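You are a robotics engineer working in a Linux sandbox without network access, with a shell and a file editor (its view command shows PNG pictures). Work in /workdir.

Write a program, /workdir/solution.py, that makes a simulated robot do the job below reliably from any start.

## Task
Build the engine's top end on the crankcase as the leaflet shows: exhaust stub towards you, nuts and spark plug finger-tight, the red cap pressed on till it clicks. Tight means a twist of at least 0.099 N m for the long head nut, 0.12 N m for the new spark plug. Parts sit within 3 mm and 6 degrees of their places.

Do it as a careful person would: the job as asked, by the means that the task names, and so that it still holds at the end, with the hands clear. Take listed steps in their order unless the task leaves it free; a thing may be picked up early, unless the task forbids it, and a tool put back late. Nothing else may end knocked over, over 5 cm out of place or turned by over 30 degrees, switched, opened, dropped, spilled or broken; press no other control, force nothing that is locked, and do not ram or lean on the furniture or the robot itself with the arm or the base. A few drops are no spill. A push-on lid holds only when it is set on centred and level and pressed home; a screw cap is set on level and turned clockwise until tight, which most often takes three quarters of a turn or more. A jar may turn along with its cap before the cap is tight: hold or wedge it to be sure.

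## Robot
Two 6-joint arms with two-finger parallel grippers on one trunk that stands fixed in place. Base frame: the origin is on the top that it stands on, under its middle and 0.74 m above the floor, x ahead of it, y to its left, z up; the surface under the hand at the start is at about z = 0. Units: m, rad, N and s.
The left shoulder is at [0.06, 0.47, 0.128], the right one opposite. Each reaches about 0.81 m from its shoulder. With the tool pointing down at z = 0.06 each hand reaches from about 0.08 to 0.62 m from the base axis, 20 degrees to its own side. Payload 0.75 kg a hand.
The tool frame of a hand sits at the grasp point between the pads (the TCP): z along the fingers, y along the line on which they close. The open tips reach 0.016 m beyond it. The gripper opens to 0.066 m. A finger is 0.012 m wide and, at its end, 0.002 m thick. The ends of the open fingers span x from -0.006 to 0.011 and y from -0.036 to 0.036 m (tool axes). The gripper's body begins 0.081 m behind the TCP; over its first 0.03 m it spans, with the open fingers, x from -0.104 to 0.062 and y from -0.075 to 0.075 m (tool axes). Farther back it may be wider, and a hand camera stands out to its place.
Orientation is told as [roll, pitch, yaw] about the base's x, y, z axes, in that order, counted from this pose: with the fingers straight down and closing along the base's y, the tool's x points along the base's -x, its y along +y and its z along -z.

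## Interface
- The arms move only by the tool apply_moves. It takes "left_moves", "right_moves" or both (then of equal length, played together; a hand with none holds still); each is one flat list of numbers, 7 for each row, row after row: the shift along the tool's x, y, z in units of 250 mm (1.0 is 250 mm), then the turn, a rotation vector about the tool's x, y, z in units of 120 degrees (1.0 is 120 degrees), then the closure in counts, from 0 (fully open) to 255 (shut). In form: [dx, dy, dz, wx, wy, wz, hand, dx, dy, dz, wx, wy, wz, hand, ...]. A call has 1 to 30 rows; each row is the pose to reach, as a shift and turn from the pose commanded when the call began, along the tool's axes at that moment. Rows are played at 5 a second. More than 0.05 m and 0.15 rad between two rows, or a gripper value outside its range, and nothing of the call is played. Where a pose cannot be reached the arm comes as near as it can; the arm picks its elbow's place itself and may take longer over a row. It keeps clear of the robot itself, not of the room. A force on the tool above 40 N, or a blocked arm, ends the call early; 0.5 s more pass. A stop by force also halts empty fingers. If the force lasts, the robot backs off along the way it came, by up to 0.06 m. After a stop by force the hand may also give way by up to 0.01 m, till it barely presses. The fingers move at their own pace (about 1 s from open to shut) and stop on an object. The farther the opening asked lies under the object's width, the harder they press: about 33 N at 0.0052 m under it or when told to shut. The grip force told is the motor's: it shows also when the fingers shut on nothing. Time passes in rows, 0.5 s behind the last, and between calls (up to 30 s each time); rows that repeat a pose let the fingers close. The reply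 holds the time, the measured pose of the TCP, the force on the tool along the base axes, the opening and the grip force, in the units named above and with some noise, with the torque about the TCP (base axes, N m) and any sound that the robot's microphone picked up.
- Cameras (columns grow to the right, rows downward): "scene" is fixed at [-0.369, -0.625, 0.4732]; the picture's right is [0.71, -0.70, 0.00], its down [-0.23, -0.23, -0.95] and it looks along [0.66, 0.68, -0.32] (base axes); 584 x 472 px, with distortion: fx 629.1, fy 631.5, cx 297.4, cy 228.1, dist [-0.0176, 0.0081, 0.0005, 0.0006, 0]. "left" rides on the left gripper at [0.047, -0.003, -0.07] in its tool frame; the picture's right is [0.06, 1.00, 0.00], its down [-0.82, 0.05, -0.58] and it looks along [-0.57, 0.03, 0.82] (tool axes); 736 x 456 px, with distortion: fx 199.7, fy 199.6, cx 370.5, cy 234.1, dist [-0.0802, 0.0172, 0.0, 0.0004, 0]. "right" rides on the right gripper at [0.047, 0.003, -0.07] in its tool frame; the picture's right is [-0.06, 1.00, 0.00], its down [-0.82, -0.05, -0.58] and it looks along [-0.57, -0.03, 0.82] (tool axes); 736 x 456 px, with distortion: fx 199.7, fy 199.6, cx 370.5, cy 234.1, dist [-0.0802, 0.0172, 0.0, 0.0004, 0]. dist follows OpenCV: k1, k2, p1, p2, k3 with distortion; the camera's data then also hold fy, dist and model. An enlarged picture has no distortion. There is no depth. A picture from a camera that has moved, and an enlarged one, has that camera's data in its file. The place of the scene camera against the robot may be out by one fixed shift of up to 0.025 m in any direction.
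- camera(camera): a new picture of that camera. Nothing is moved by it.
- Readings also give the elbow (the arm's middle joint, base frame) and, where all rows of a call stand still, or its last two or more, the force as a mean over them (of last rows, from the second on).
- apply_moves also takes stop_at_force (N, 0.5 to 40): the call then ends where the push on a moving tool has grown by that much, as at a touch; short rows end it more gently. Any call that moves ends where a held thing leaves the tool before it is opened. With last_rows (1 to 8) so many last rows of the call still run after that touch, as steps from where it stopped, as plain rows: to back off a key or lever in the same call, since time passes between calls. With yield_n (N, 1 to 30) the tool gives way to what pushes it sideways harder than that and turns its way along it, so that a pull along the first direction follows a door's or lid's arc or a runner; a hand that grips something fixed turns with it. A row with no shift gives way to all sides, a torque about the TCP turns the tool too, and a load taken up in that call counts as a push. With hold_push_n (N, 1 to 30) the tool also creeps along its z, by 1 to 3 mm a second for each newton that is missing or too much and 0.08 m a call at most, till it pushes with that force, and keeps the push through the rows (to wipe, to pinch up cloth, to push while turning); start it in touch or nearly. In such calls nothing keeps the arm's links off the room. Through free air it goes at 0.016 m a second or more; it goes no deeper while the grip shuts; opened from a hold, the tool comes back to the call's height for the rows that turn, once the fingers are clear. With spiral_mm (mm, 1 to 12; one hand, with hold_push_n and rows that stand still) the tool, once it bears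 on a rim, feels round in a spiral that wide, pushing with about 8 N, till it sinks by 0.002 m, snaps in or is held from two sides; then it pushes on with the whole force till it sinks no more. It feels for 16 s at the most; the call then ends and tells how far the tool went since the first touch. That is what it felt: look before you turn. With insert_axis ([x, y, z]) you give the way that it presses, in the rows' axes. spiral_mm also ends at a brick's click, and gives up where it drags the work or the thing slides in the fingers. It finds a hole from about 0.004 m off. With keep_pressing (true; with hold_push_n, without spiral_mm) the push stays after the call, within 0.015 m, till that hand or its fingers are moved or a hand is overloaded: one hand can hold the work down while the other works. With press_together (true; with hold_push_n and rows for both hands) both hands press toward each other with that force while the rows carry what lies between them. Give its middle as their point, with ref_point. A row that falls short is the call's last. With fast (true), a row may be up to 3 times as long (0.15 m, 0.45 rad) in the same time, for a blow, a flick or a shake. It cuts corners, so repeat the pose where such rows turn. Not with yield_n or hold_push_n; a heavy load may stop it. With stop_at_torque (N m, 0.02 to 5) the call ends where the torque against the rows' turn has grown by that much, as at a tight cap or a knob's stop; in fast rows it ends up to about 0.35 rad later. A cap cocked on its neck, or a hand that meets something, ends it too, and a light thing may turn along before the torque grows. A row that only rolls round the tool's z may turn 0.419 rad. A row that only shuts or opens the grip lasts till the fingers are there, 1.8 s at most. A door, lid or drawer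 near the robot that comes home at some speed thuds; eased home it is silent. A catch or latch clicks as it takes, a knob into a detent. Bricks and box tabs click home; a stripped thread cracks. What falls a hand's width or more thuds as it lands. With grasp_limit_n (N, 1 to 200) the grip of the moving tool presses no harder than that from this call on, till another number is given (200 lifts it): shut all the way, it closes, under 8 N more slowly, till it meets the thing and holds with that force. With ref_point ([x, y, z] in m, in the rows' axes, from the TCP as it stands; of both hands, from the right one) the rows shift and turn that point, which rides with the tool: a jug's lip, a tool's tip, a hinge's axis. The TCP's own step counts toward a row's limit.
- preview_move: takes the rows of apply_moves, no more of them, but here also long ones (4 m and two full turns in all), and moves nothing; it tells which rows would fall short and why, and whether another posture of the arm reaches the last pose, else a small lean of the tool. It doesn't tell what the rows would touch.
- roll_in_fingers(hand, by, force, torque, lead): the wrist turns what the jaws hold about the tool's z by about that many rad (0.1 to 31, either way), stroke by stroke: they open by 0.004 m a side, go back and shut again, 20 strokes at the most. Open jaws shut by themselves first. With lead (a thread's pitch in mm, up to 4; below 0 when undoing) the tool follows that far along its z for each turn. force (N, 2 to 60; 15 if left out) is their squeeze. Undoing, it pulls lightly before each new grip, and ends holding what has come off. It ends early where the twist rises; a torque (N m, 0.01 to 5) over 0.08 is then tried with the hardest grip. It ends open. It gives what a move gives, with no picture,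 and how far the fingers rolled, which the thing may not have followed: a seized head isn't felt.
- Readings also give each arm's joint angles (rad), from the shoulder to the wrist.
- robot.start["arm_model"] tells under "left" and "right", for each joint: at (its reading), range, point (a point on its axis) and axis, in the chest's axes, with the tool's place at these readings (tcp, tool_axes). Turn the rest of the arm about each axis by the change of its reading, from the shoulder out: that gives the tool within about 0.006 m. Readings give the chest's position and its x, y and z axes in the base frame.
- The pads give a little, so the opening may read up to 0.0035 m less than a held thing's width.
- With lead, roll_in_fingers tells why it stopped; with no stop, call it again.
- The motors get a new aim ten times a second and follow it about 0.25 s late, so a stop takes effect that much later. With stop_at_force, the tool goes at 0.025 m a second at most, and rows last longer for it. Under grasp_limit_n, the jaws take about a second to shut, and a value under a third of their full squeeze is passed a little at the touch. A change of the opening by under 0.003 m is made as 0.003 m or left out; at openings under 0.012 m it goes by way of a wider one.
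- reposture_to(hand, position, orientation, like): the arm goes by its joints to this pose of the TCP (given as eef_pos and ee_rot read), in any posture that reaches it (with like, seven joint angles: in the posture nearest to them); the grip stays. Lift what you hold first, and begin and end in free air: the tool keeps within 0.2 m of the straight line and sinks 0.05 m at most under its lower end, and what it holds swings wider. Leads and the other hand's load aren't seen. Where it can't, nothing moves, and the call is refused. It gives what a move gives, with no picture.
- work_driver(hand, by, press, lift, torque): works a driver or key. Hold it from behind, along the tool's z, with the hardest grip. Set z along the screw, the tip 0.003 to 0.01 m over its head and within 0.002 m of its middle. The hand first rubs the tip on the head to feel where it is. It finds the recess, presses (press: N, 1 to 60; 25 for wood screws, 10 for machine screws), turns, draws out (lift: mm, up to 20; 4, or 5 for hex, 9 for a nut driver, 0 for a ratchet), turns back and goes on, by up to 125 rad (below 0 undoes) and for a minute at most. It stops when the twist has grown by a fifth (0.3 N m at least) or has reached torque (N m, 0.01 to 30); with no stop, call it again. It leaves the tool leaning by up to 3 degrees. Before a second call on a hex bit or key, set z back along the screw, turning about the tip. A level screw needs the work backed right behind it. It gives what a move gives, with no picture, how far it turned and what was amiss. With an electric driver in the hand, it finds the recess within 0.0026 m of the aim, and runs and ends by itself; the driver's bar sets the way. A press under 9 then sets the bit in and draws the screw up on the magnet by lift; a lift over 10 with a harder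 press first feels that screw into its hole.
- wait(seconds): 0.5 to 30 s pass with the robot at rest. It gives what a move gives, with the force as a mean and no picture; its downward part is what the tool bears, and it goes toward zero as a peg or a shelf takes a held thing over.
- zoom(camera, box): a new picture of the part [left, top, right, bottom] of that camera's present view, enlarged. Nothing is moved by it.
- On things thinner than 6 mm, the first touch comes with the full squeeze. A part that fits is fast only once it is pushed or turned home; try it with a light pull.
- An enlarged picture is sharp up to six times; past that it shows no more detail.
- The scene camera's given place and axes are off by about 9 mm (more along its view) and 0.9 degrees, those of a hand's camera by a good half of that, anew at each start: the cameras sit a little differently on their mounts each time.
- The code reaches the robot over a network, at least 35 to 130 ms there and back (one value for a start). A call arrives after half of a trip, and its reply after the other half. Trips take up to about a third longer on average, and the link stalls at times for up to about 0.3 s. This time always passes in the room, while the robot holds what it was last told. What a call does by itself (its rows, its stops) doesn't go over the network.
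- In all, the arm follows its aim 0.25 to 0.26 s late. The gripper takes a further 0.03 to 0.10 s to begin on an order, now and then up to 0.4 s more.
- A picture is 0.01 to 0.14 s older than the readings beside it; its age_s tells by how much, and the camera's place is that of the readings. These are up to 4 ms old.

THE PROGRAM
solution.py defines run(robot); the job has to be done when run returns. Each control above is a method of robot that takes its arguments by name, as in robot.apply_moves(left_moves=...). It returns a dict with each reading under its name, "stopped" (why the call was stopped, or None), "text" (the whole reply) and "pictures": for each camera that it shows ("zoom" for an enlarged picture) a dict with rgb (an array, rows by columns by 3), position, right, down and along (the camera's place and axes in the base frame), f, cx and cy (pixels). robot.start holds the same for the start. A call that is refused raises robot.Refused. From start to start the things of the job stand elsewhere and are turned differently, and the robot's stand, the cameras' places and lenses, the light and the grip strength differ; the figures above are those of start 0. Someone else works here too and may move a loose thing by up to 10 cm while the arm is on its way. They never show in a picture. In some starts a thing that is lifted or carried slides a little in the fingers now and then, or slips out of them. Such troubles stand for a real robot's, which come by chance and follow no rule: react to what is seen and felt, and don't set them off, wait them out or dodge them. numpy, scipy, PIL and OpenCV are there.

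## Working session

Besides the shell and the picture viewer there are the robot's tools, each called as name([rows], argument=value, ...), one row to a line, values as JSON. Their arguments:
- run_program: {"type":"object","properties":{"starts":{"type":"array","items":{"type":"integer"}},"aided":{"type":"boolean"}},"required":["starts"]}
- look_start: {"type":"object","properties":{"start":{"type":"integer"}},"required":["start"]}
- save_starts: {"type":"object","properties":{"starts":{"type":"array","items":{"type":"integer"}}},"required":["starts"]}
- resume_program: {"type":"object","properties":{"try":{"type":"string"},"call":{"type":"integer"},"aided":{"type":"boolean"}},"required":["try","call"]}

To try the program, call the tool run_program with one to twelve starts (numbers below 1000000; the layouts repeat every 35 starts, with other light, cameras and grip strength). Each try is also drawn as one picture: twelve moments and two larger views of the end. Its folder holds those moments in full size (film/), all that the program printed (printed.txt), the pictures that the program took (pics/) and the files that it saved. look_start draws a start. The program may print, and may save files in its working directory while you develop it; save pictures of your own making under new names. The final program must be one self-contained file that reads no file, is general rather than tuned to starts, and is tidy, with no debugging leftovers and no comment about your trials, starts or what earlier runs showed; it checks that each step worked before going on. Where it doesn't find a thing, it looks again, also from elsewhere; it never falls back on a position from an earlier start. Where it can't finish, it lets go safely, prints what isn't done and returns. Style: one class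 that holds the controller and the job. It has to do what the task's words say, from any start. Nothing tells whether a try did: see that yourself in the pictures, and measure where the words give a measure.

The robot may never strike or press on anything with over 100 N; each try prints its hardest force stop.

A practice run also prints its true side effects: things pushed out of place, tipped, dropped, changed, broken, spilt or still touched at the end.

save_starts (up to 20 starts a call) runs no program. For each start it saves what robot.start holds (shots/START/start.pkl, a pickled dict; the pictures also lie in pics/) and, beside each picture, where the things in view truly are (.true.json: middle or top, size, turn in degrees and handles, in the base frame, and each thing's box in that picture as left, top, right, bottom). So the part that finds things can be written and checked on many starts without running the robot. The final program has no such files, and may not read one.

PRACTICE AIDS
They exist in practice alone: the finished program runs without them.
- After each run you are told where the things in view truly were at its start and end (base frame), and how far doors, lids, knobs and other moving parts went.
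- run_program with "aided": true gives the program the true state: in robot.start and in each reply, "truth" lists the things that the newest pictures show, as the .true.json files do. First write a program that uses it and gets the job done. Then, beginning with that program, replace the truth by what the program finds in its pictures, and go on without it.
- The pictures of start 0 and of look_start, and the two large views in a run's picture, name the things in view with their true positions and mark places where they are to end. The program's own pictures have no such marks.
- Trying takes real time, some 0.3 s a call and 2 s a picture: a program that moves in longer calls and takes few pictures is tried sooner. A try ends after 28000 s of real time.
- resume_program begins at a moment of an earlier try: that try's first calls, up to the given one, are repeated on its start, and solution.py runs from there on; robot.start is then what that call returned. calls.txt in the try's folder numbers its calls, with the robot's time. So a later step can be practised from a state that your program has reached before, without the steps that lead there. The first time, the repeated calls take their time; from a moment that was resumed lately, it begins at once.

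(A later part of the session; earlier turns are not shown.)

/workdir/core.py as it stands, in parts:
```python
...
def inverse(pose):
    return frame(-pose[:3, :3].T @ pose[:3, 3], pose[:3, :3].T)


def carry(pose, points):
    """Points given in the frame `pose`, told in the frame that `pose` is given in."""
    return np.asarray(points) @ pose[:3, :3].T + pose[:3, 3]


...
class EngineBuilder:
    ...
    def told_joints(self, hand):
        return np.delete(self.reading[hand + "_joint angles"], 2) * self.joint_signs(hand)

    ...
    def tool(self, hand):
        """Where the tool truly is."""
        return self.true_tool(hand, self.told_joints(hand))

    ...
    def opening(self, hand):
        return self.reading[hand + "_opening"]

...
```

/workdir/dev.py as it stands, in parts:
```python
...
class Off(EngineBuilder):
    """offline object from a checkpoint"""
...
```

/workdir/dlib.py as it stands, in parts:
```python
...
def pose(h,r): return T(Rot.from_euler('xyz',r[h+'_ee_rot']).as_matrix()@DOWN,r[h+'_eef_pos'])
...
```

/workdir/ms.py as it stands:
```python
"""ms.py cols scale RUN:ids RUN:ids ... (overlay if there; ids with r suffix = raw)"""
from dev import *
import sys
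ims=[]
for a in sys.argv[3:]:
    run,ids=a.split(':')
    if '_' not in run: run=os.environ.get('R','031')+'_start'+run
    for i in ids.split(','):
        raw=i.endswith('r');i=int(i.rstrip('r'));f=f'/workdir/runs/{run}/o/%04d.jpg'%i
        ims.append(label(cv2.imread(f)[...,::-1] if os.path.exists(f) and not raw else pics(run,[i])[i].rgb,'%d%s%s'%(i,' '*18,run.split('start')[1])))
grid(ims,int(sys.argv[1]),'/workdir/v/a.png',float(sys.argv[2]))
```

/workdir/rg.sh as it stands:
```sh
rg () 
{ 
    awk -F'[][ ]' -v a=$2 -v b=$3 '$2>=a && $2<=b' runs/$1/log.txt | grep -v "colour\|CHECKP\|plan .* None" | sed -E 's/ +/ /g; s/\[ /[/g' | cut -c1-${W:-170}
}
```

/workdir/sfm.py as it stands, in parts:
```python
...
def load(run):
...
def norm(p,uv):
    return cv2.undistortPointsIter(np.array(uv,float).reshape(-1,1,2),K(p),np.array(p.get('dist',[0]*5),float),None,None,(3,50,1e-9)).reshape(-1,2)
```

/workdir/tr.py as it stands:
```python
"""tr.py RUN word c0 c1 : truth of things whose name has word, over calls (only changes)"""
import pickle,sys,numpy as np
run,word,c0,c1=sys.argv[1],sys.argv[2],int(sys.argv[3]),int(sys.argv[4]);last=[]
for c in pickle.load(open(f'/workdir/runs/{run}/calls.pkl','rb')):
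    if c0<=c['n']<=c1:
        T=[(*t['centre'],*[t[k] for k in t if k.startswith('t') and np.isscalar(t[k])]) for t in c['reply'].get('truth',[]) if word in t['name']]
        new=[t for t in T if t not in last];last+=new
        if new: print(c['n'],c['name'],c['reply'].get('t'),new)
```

View /workdir/v/a.png

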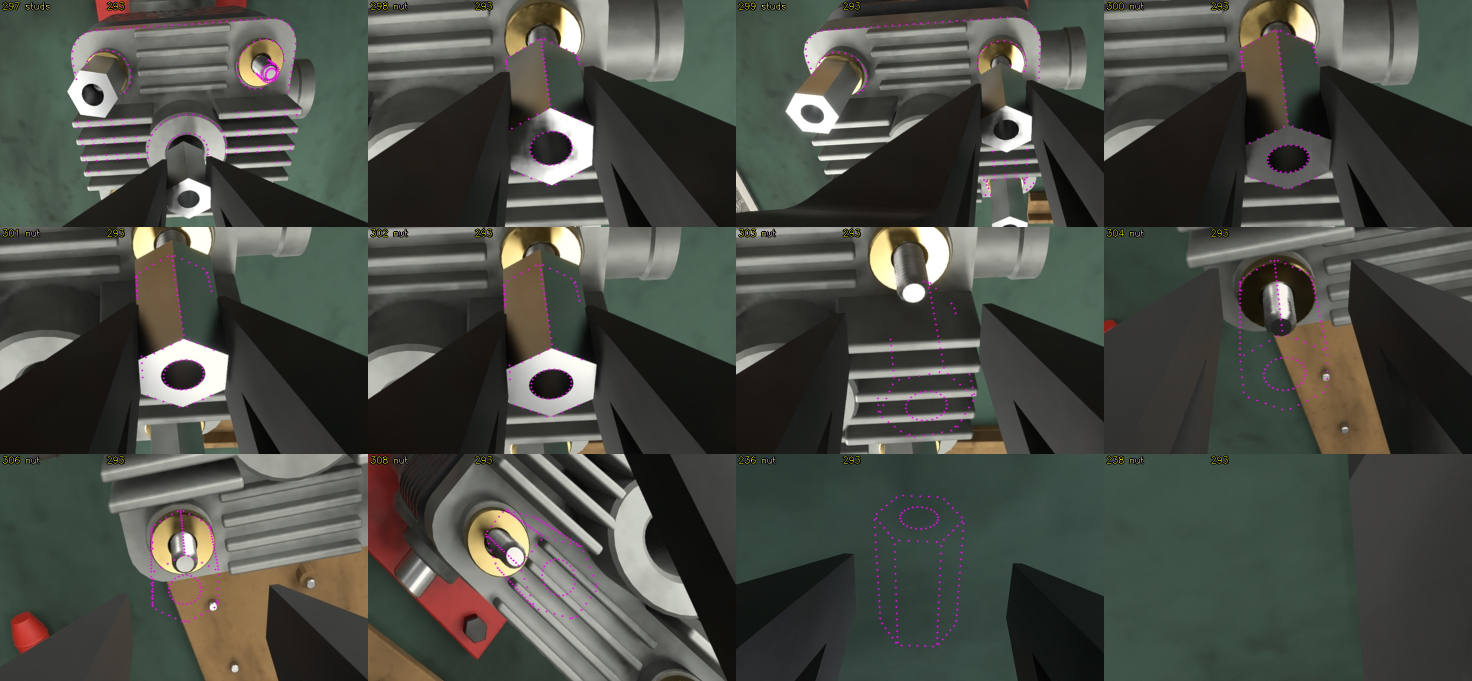

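```bash
cd /workdir && grep -n "STUD_TOP =\|^STUD\|^DECK" src/*.py; cat > an93.py <<'E'
from dev import *
import sys
run,ck,c0,c1,hand,word=sys.argv[1],sys.argv[2],int(sys.argv[3]),int(sys.argv[4]),sys.argv[5],sys.argv[6]
b=Off(run,ck);print(b.engine.pose[:3,3])
for c in pickle.load(open(f'runs/{run}/calls.pkl','rb')):
    if c0<=c['n']<=c1 and c['name'] not in('zoom','camera'):
        b.reading=c['reply'];q=b.told_joints(hand);T=b.tool(hand)
        tr=[t for t in c['reply'].get('truth',[]) if word in t['name']]
        t=min(tr,key=lambda t:np.linalg.norm(np.array(t['centre'])-T[:3,3])) if tr else None
        print(c['n'],c['name'][:5],'q',q.round(2),'p',(T[:3,3]*1e3).round(1),'z',T[:2,2].round(2),'F',np.round(c['reply'][hand+'_ft_force']),round(b.opening(hand)*1e3,1),t and (np.array(t['centre'])*1e3,(carry(inverse(T),np.array(t['centre']))*1e3).round(1)))
E
grep "CHECKP" runs/044_start293/log.txt | tail -6; python an93.py 044_start293 t18 1221 1268 right nut | sed -E 's/array//g; s/ +/ /g'
```

```text
src/b_shapes.py:66:STUDS = [(-28, 28), (28, -28), (28, 28), (-28, -28)]
src/b_shapes.py:69:DECK, PISTON_TOP, STUD_TOP = 68.0, 117.0, 173.5
[948 p238] CHECKPOINT t17 call 948
[1169 p286] CHECKPOINT t18 call 1169
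[1289 p308] CHECKPOINT t19 call 1289
[1484 p355] CHECKPOINT t20 call 1484
[1505 p359] CHECKPOINT t21 call 1505
[1617 p378] CHECKPOINT t22 call 1617
[ 0.2945 -0.0325 0. ]
1221 apply q [ 1.08 0.52 0.88 0.02 1.72 -0.51] p [295.3 -33.9 211.3] z [0.01 0. ] F [0. 2. 4.] 12.2 (([296., -30., 193.]), ([-3.9, -0.6, 18.3]))
1224 apply q [ 1.11 0.35 1.14 0.03 1.62 -0.47] p [266. -58.1 214.4] z [0. 0.01] F [10. 19. 5.] 12.2 (([267., -54., 196.]), ([-3.8, -0.9, 18.5]))
1225 apply q [ 1.11 0.35 1.17 0.02 1.59 -0.48] p [266.2 -58.3 206.9] z [0.01 0.02] F [ 9. 18. 6.] 12.2 (([268., -55., 188.]), ([-3. , -1.6, 18.9]))
1226 repos q [ 1.11 0.35 1.18 0.02 1.6 -0.47] p [264.9 -60.9 204.7] z [-0. 0.] F [-0. -4. -4.] 12.2 (([266., -58., 186.]), ([-2.8, -1. , 18.7]))
1227 repos q [ 1.11 0.35 1.18 0.03 1.58 -0.48] p [266.1 -57.6 204.8] z [0.01 0.02] F [-1. -2. 0.] 12.2 (([268., -54., 186.]), ([-3.3, -1.8, 18.9]))
1228 repos q [ 1.11 0.35 1.18 0.02 1.59 -0.48] p [266.4 -59.3 204.2] z [0.01 0.01] F [3. 4. 0.] 12.2 (([268., -56., 186.]), ([-3.1, -1.5, 18.2]))
1231 repos q [ 1.11 0.35 1.18 0.03 1.59 -0.49] p [265.1 -59.6 204.1] z [0. 0.01] F [2. 2. 2.] 12.2 (([267., -56., 185.]), ([-3.4, -1.9, 19.2]))
1232 repos q [ 1.11 0.35 1.18 0.02 1.58 -0.47] p [266.4 -58.2 204.2] z [0.01 0.02] F [ 3. 9. 11.] 12.2 (([267., -55., 185.]), ([-2.9, -0.4, 19.2]))
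1233 repos q [ 1.11 0.35 1.18 0.02 1.59 -0.48] p [265.4 -60.1 203. ] z [0. 0.01] F [3. 5. 1.] 12.2 (([267., -57., 185.]), ([-3. , -1.5, 18. ]))
1234 repos q [ 1.11 0.35 1.18 0.03 1.59 -0.48] p [264.9 -59.1 204.8] z [-0. 0.01] F [-4. -9. -7.] 12.2 (([266., -56., 186.]), ([-2.9, -1.1, 18.8]))
1235 repos q [ 1.11 0.33 1.21 0.02 1.55 -0.48] p [265.6 -59. 203.9] z [0.02 0.03] F [ 5. 12. 19.] 12.2 (([266., -55., 185.]), ([-3.4, -0.1, 19.1]))
1236 repos q [ 1.11 0.33 1.22 0.03 1.54 -0.48] p [265.2 -57.6 201.9] z [0.01 0.04] F [ 1. 5. 22.] 12.3 (([266., -54., 185.]), ([-2.9, -0.6, 17. ]))
1237 apply q [ 1.11 0.37 1.15 0.02 1.62 -0.48] p [266.5 -58.2 202.9] z [ 0. -0.01] F [ -7. -17. -8.] 12.2 (([268., -56., 187.]), ([-2.4, -1.5, 15.9]))
1239 apply q [ 1.06 0.23 1.38 0.13 1.35 -0.55] p [265.6 -59.6 197.7] z [-0.01 0.2 ] F [ 9. 21. 2.] 12.4 (([267., -58., 181.]), ([ 1.7, -1.6, 16.7]))
1240 repos q [ 1.06 0.22 1.39 0.12 1.34 -0.53] p [265.5 -60.6 200.9] z [0. 0.2] F [ 6. 14. -6.] 12.4 (([267., -59., 184.]), ([ 1.8, -1.5, 16.8]))
1241 repos q [ 1.06 0.22 1.38 0.13 1.37 -0.54] p [264.4 -63.6 203.2] z [-0.02 0.19] F [-4. -7. -8.] 12.3 (([265., -62., 187.]), ([ 1.5, -0.9, 16.2]))
1242 repos q [ 1.06 0.22 1.37 0.12 1.36 -0.54] p [265.8 -61. 205. ] z [-0. 0.2] F [-3. -9. -5.] 12.3 (([267., -59., 189.]), ([ 1.2, -1.2, 16.1]))
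1243 repos q [ 1.06 0.22 1.37 0.13 1.36 -0.53] p [264.8 -61.2 205. ] z [-0.01 0.2 ] F [3. 6. 3.] 12.3 (([266., -59., 189.]), ([ 1. , -1.3, 16.1]))
1244 repos q [ 1.06 0.21 1.4 0.13 1.33 -0.54] p [264.6 -62.4 202.2] z [-0.01 0.21] F [ 4. 7. 16.] 12.3 (([265., -60., 186.]), ([ 1.1, -0.5, 16.4]))
1245 repos q [ 1.06 0.2 1.42 0.14 1.31 -0.54] p [264.3 -60.3 201.5] z [0. 0.23] F [ 4. 4. 26.] 12.6 (([266., -59., 186.]), ([ 2.2, -1.7, 15.4]))
1246 apply q [ 1.06 0.22 1.39 0.13 1.36 -0.54] p [264.4 -63.6 202. ] z [-0.01 0.19] F [ -9. -13. -7.] 12.3 (([266., -63., 187.]), ([ 2.3, -1.8, 14.9]))
1247 repos q [ 1.06 0.22 1.38 0.13 1.37 -0.54] p [264.8 -63.9 204.1] z [-0.01 0.19] F [-6. -7. -8.] 12.3 (([266., -63., 189.]), ([ 2. , -1.5, 15. ]))
1248 repos q [ 1.06 0.22 1.38 0.13 1.36 -0.54] p [265.9 -61.9 205.1] z [-0.01 0.2 ] F [0. 2. 2.] 12.3 (([267., -61., 189.]), ([ 2.4, -1.2, 15.9]))
1249 repos q [ 1.06 0.22 1.39 0.13 1.36 -0.54] p [265. -64.5 202. ] z [-0.02 0.19] F [2. 3. 1.] 12.3 (([266., -63., 187.]), ([ 1.4, -1.3, 15. ]))
1250 repos q [ 1.06 0.22 1.37 0.13 1.36 -0.54] p [266.9 -62.1 206. ] z [-0.01 0.2 ] F [-4. -7. -4.] 12.3 (([268., -60., 191.]), ([ 1. , -1.3, 15.1]))
1251 repos q [ 1.06 0.22 1.38 0.13 1.36 -0.55] p [265.4 -63.6 202.7] z [-0.01 0.19] F [4. 7. 3.] 12.3 (([267., -63., 187.]), ([ 2.4, -1.8, 15.5]))
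1252 repos q [ 1.06 0.22 1.37 0.13 1.37 -0.55] p [264.5 -63.1 205.8] z [-0.02 0.2 ] F [-6. -9. -7.] 12.3 (([266., -62., 190.]), ([ 2. , -1.7, 15.7]))
1253 repos q [ 1.06 0.22 1.38 0.13 1.36 -0.54] p [266.4 -62.6 204.4] z [-0.01 0.2 ] F [4. 6. 5.] 12.3 (([268., -61., 189.]), ([ 1.5, -1.7, 15.4]))
1254 repos q [ 1.06 0.22 1.38 0.13 1.36 -0.54] p [266.6 -62.3 204.4] z [-0.01 0.2 ] F [3. 4. 1.] 12.3 (([268., -61., 189.]), ([ 1.8, -1.5, 15.4]))
1255 repos q [ 1.06 0.22 1.4 0.13 1.34 -0.54] p [266.5 -62.8 201.1] z [-0.01 0.21] F [ 6. 9. 13.] 12.3 (([267., -61., 186.]), ([ 1.4, -0.6, 15.1]))
1256 repos q [ 1.06 0.2 1.42 0.13 1.31 -0.55] p [266.2 -62.8 200.9] z [0. 0.22] F [ 5. 7. 16.] 12.3 (([267., -61., 186.]), ([ 1.5, -0.8, 15. ]))
1257 apply q [ 1.06 0.23 1.36 0.13 1.37 -0.54] p [267.1 -61.2 202.2] z [-0.01 0.19] F [ -8. -14. -7.] 12.3 (([268., -60., 188.]), ([ 1.5, -1.1, 14.2]))
1259 repos q [ 1.07 0.27 1.31 0.11 1.43 -0.54] p [266.4 -59.7 201. ] z [-0.02 0.14] F [ -6. -15. -5.] 12.3 (([268., -59., 186.]), ([ 1.4, -2. , 14.9]))
1260 repos q [ 1.07 0.27 1.29 0.11 1.45 -0.54] p [266.6 -60. 205.2] z [-0.02 0.13] F [-1. -0. -3.] 12.3 (([268., -60., 190.]), ([ 2. , -1.7, 15. ]))
1261 repos q [ 1.07 0.27 1.28 0.11 1.45 -0.54] p [267.3 -58.9 207.5] z [-0.02 0.14] F [-5. -8. -8.] 12.3 (([268., -59., 193.]), ([ 2.2, -1. , 14.3]))
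1262 repos q [ 1.07 0.27 1.28 0.11 1.46 -0.54] p [266.3 -59.9 207.3] z [-0.02 0.14] F [-4. -6. -5.] 12.3 (([267., -60., 193.]), ([ 2.1, -1.1, 14.2]))
1263 repos q [ 1.07 0.27 1.28 0.11 1.45 -0.54] p [266.9 -58.7 207.5] z [-0.02 0.14] F [1. 2. 2.] 12.3 (([268., -58., 193.]), ([ 1.4, -1.4, 14.4]))
1264 repos q [ 1.07 0.27 1.28 0.11 1.46 -0.54] p [266.7 -59.2 207.4] z [-0.02 0.14] F [-0. 1. -2.] 12.3 (([268., -59., 193.]), ([ 1.8, -1.6, 14.3]))
1265 repos q [ 1.07 0.27 1.32 0.11 1.42 -0.54] p [266.6 -59.3 200.8] z [-0.02 0.15] F [ 6. 11. 12.] 12.3 (([268., -59., 186.]), ([ 1.9, -1.6, 14.6]))
1267 repos q [ 1.07 0.27 1.32 0.11 1.42 -0.54] p [267.1 -59.3 200.8] z [-0.02 0.15] F [1. 3. 0.] 12.3 (([268., -59., 186.]), ([ 1.9, -1.2, 14.6]))
1268 apply q [ 1.07 0.27 1.32 0.11 1.42 -0.54] p [267.1 -59.3 200.8] z [-0.02 0.15] F [ 1. 1. -1.] 22.3 (([323., -58., 174.]), ([ 3.1, -56.3, 25.8]))
```

```bash
cd /workdir && cat runs/03[456]_*/log.txt runs/044_*/log.txt | grep TROUBLE | sed -E 's/^\[[^]]*\] //' | sort | uniq -c | sort -rn | head -30; cat runs/037_*/printed.txt | grep Trying | sort | uniq -c | sort -rn; ls -d runs/03[456]_* | wc -l; source rg.sh; rg 044_start409 236 290 | grep -v "plan \|found"; rg 044_start409 640 700 | grep -v "plan \|found" | head -40
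```

```text
     45 TROUBLE no loose washer was found
     23 TROUBLE the washer is not in its place on the engine
      9 TROUBLE the dowel is no longer where it was
      8 TROUBLE no arm gets at the washer
      6 TROUBLE the washer is no longer where it was
      6 TROUBLE the right arm was stopped on its way
      6 TROUBLE the base gasket hangs on a dowel
      6 TROUBLE no loose head was found
      5 TROUBLE the left arm was stopped on its way 
      5 TROUBLE the head gasket hangs on a dowel
      5 TROUBLE the dowel is no longer where it was 
      4 TROUBLE the washer slipped out of the fingers
      4 TROUBLE the nut is no longer where it was
      3 TROUBLE the cap is no longer where it was
      2 TROUBLE the nut is no longer where it was 
      2 TROUBLE the head slipped out of the fingers
      2 TROUBLE the head gasket slipped out of the fingers
      2 TROUBLE the fingers missed the washer
      2 TROUBLE no loose nut was found
      1 TROUBLE the washer is not in its place on the engine 
      1 TROUBLE the washer does not go on
      1 TROUBLE the right arm has no way up from a place
      1 TROUBLE the plug slipped out of the fingers 
      1 TROUBLE the plug is not in its place on the engine
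      1 TROUBLE the nut slipped out of the fingers 
      1 TROUBLE the nut is not in its place on the engine 
      1 TROUBLE the nut is not in its place on the engine
      1 TROUBLE the nut does not go on
      1 TROUBLE the left arm was stopped on its way
      1 TROUBLE the head gasket does not go on
     14 Trying again: the right arm has no way up from a place.
      7 Trying again: no loose washer was found.
      3 Trying again: the nut is no longer where it was.
      2 Trying again: the washer slipped out of the fingers.
      2 Trying again: the head gasket slipped out of the fingers.
      1 Trying again: the washer is not in its place on the engine.
      1 Trying again: the fingers missed the dowel.
      1 Trying again: the dowel does not go home.
      1 Trying again: the barrel is no longer where it was.
30
[239 p79] touch dowel right 2.9 -0.79
[242 p80] studs 0.55 [-1.4 -1.4 -1.9 1.5 0.8 -0.9]
[245 p80] settled 2 [-0.4 0.4 0.3 3.1 1. 5.6]
[247 p80] pressed 32 [1.1 -0.3 2.2] [1.6, 2.8, 35.1] 
[251 p81] look dowel [0.73, 0.7] [0.3 0.2 1.9 0.5 -1.5 -0. ]
[251 p81] over seat dowel True 2.9
[252 p81] settled 1 [-0.5 -0.1 -0.1 2.8 3.6 -2.3]
[254 p81] pressed 32 [0.9 0.8 3.2] [6.0, 5.9, 35.7] 
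[258 p82] look dowel [0.72, 0.69] [-0.2 0.1 1.4 0.5 -1.7 -0. ]
[258 p82] over seat dowel True 2.4
[260 p82] settled 2 [-0. -0. -0.6 4.6 8.2 -6.6]
[262 p82] stopped right stopped in row 10 (right hand): the force on the tool passed its limit at 40 N (the readings are from after the stop); the commanded pose is now t
[262 p82] pressed 32 [0.6 1.1 3. ] [-2.3, -2.4, 1.1] 
[266 p83] look dowel [0.7, 0.67] [0. 0.2 2.5 -0.8 -1.3 -0. ]
[266 p83] over seat dowel True 3.5
[266 p83] TROUBLE the dowel does not go home 
[270 p83] TRY dowel t 422.8 real 633 cpu 70
[273 p84] studs 0.61 [-1.8 -0.3 -0. 0.3 -0.2 2.8]
[274 p85] look dowel [0.74, 0.58] [-0.5 -0.4 -2.2 3.2 -1.7 0. ]
[274 p85] over seat dowel True -1.2
[274 p85] ==== STEP 2 base gasket
[274 p85] TRY base gasket t 428.5 real 640 cpu 70
[278 p86] examine base gasket [0.87, 0.87] True [0.2011 0.2064 0.0162]
[281 p87] look base gasket [0.85] [0.2 -1.4 -0.6 0. 0. -2.2]
[283 p88] look base gasket [0.85] [0.6 -0.5 1. 0. 0. 3.1]
[284 p88] settled 1 [0.8 -0.2 2.4 4.2 1.4 1.4]
[288 p88] settled 3 [0.6 0.4 0.2 -2.2 -5.2 -1.8]
[289 p89] look base gasket [0.84] [0. 0.4 0.1 0. 0. -2. ]
[290 p89] closed 0.0158 [0.9 0.3 -0.2 -6.4 0.1 2.2]
[641 p181] look washer [0.55] [3.3 1.9 0.3 0. 0. 0. ]
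[643 p182] look washer [0.57] [1. 0.9 0.3 0. 0. 0. ]
[643 p182] settled 0 [0.4 -0.5 -0.8 -7.6 -0.8 -4.2]
[646 p182] settled 2 [-0.2 -0.8 -0.2 -1.9 -1.1 -0.1]
[647 p182] pressed 3 [0.1 -1.1 1.2] [4.6, 3.6, 17.8] 
[648 p183] look washer [0.5] [0.7 0.2 0.4 0. 0. 0. ]
[649 p183] closed 0.0122 [-1.1 0.8 -1.2 -0.6 1.6 0.6]
[652 p184] look washer [0.46, 0.41, 0.44, 0.02] [0.5 0.1 1.4 44.1 0. -0.1]
[653 p185] studs 0.62 [-0.8 -0.8 1.2 0.7 0.4 -2.2]
[656 p185] settled 1 [0.3 -0. 0.8 -0.8 0.1 -0.5]
[657 p186] look washer [0.53, 0.48, 0.38, 0.3] [0.1 -0.1 0.5 57.6 -1.4 -0.1]
[658 p187] studs 0.47 [-0.1 0.4 -0.1 2.3 -0.7 4.1]
[661 p187] settled 3 [0.2 0.5 0.5 3.1 -2.1 0.9]
[662 p187] lowered [-0.1 -0.3 2.2] [6.0, 12.3, 5.9]
[663 p188] look washer [0.56, 0.48, 0.42, 0.16] [0.1 -0.1 0.1 37.1 -1.5 -0.2]
[667 p189] studs 0.55 [-0.8 -0.5 0.4 0.6 -1.7 2.1]
[668 p190] look washer [0.65, 0.62, 0.18] [-0.5 -0.6 -1.2 24.2 -7.1 -0. ]
[668 p190] brass 0.18 0.12
[668 p190] over seat washer False -0.2
[671 p191] studs 0.62 [-1.4 -0.4 1.2 -1.9 -3.3 8.5]
[672 p192] look washer [0.59, 0.57, 0.18] [-0.9 0.4 -3.3 6.1 -32.5 -0. ]
[672 p192] brass 0.0 0.14
[672 p192] over seat washer False -2.3
[672 p192] TROUBLE the washer is not in its place on the engine 
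[676 p192] TRY washer t 939.6 real 1523 cpu 118
[678 p193] leaning [0.37, 0.38, 0.38, 0.23, 0.0] [0.2 0.22 0.95]
[678 p193] examine washer [0.15, 0.14, 0.21] True [0.3654 -0.2458 0.0103]
```

```bash
cd /workdir && source rg.sh; rg 044_start409 628 641 | grep -v "plan \|found"; rg 044_start409 678 800 | grep -v "plan \|found [ncp]\|settled\|False 0.[345]" | head -36; python tr.py 044_start409 washer 600 760 | cut -c1-200 | head -30; R=044 python ms.py 4 0.5 409:180,181,182,183,184,186,188,190,193,81,83,85
```

```text
[628 p176] lowered [0.2 0.3 5.1] [5.9, 8.1, 3.8]
[629 p176] lowered [-0.2 1. 3.4] [8.5, 12.3, 5.4]
[630 p177] look washer [0.76, 0.68, 0.67, 0.2] [-0. -0. 0.1 9.4 -0.1 0.1]
[634 p178] studs 0.57 [-1.3 -0.3 1.3 4.1 -0.4 0.1]
[635 p179] look washer [0.77, 0.7, 0.63] [-0.1 0.1 -0.5 -12.7 -0.6 0. ]
[635 p179] brass 1.0 0.75
[635 p179] over seat washer True 0.5
[635 p179] ==== STEP 11 washer
[635 p179] TRY washer t 896.8 real 1452 cpu 115
[638 p180] examine washer [0.92, 0.93, 0.93] True [0.3099 -0.249 0.0106]
[641 p181] look washer [0.55] [3.3 1.9 0.3 0. 0. 0. ]
[678 p193] leaning [0.37, 0.38, 0.38, 0.23, 0.0] [0.2 0.22 0.95]
[678 p193] examine washer [0.15, 0.14, 0.21] True [0.3654 -0.2458 0.0103]
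[728 p216] board 0.81 0.45 [0.3407 -0.2277 0. ]
[728 p216] found washer True 0.88 0.48 True [0.2281 -0.1262 0.0018]
[730 p217] examine washer [0.79, 0.79, 0.79] True [0.2272 -0.1258 0.0017]
[733 p218] look washer [0.79] [2.3 0.3 -0.2 0. 0. 0. ]
[735 p219] look washer [0.8] [-0.9 0.3 -0.3 0. 0. 0. ]
[740 p219] pressed 3 [0.7 -0. 1.9] [4.2, 5.0, 16.2] thud
[741 p220] look washer [0.84] [-0. -0.3 0.1 0. 0. 0. ]
[742 p220] closed 0.0144 [-0.1 -0.8 -0.1 0.6 -0.8 0.1]
[745 p221] look washer [0.85, 0.7, 0.77, 0.65] [0.2 -0. -0. -4. -0.5 0. ]
[746 p222] studs 0.59 [0. -1. 0.9 -0.8 1.6 2.1]
[750 p223] look washer [0.86, 0.71, 0.78, 0.66] [0. 0. 0. -3.8 -0.7 0. ]
[751 p224] studs 0.6 [-0.4 0.1 -0.1 0.8 0.4 1.1]
[753 p224] lowered [0.4 -0.5 1. ] [4.4, 9.9, 3.7]
[754 p225] look washer [0.87, 0.76, 0.75, 0.09] [-0. -0. 0.3 -12.9 -0.4 0.1]
[758 p226] studs 0.58 [0.3 -0.6 1.7 -0.7 1.5 1.8]
[759 p227] look washer [0.86, 0.74, 0.31] [0.1 -0.1 -2.3 12.3 -3.9 -0. ]
[759 p227] brass 1.0 0.72
[759 p227] over seat washer True -1.3
[759 p227] ==== STEP 12 nut
[759 p227] TRY nut t 1072.3 real 1728 cpu 169
[762 p228] examine nut [0.32, 0.16, 0.1, 0.33, 0.37, 0.35, 0.66] False [0.4764 -0.1942 0.0076]
[765 p229] look nut [0.73] [-1.1 1.9 -0.5 -5.4 5. 4. ]
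[767 p230] look nut [0.89] [0.6 0.7 0.4 -4.4 3.5 -0.6]
[774 p231] look nut [0.89] [-0.5 0. -0.4 -2.2 4.1 1. ]
[775 p231] closed 0.0137 [0.5 0.2 1. -0.8 2.1 -1.7]
[778 p232] look nut [0.35, 0.18, 0.29, 0.2] [-0.5 0.2 -2. 28.6 -10.7 4. ]
[780 p232] pressed 1.5 [-0.6 -0. 3. ] [0.1, 1.4, 18.1] 
[786 p233] examine nut [0.64, 0.18, 0.12, 0.64, 0.4, 0.42, 0.64] False [0.0793 -0.1195 0.0073]
[790 p234] look nut [0.71] [-1.1 -0.8 -0.2 4.8 -0.2 2.2]
[792 p235] look nut [0.66] [-0.2 0.5 0.4 -3.2 1.5 0.7]
600 apply_moves 865.6 [(0.308, -0.162, 0.021, 0), (0.323, -0.058, 0.161, 0), (0.308, -0.25, 0.021, 0), (0.267, -0.002, 0.161, 0)]
614 apply_moves 880.6 [(0.308, -0.163, 0.091, 0)]
615 apply_moves 884.0 [(0.322, -0.002, 0.196, 0)]
616 zoom None [(0.322, -0.002, 0.195, 0)]
617 zoom None [(0.322, -0.002, 0.194, 0)]
618 apply_moves 885.1 [(0.321, -0.002, 0.195, 1)]
619 apply_moves 886.0 [(0.321, -0.004, 0.183, 1)]
620 reposture_to 886.8 [(0.323, -0.004, 0.181, 1)]
622 zoom None [(0.322, -0.004, 0.181, 1)]
623 reposture_to 887.9 [(0.321, -0.003, 0.179, 1)]
624 reposture_to 888.7 [(0.322, -0.004, 0.179, 1)]
625 reposture_to 889.4 [(0.322, -0.003, 0.179, 0)]
626 reposture_to 890.2 [(0.324, -0.004, 0.179, 1)]
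627 reposture_to 891.0 [(0.323, -0.004, 0.179, 1)]
628 reposture_to 891.8 [(0.323, -0.003, 0.175, 1)]
629 reposture_to 892.6 [(0.323, -0.002, 0.168, 1)]
631 reposture_to 893.4 [(0.322, -0.002, 0.168, 1)]
632 apply_moves 895.2 [(0.323, -0.002, 0.161, 0)]
649 apply_moves 915.9 [(0.307, -0.25, 0.021, 3)]
650 apply_moves 918.7 [(0.306, -0.251, 0.1, 2)]
651 apply_moves 921.4 [(0.266, -0.063, 0.205, 3)]
654 apply_moves 922.5 [(0.266, -0.065, 0.204, 4)]
655 apply_moves 923.5 [(0.267, -0.063, 0.192, 3)]
656 reposture_to 924.3 [(0.266, -0.063, 0.187, 4)]
659 reposture_to 925.4 [(0.265, -0.064, 0.186, 6)]
660 reposture_to 926.2 [(0.266, -0.063, 0.186, 6)]
661 reposture_to 927.0 [(0.266, -0.063, 0.186, 7)]
662 reposture_to 927.9 [(0.266, -0.063, 0.179, 6)]
664 reposture_to 928.7 [(0.266, -0.063, 0.179, 7)]
665 apply_moves 930.1 [(0.225, -0.123, 0.007, 14)]
```

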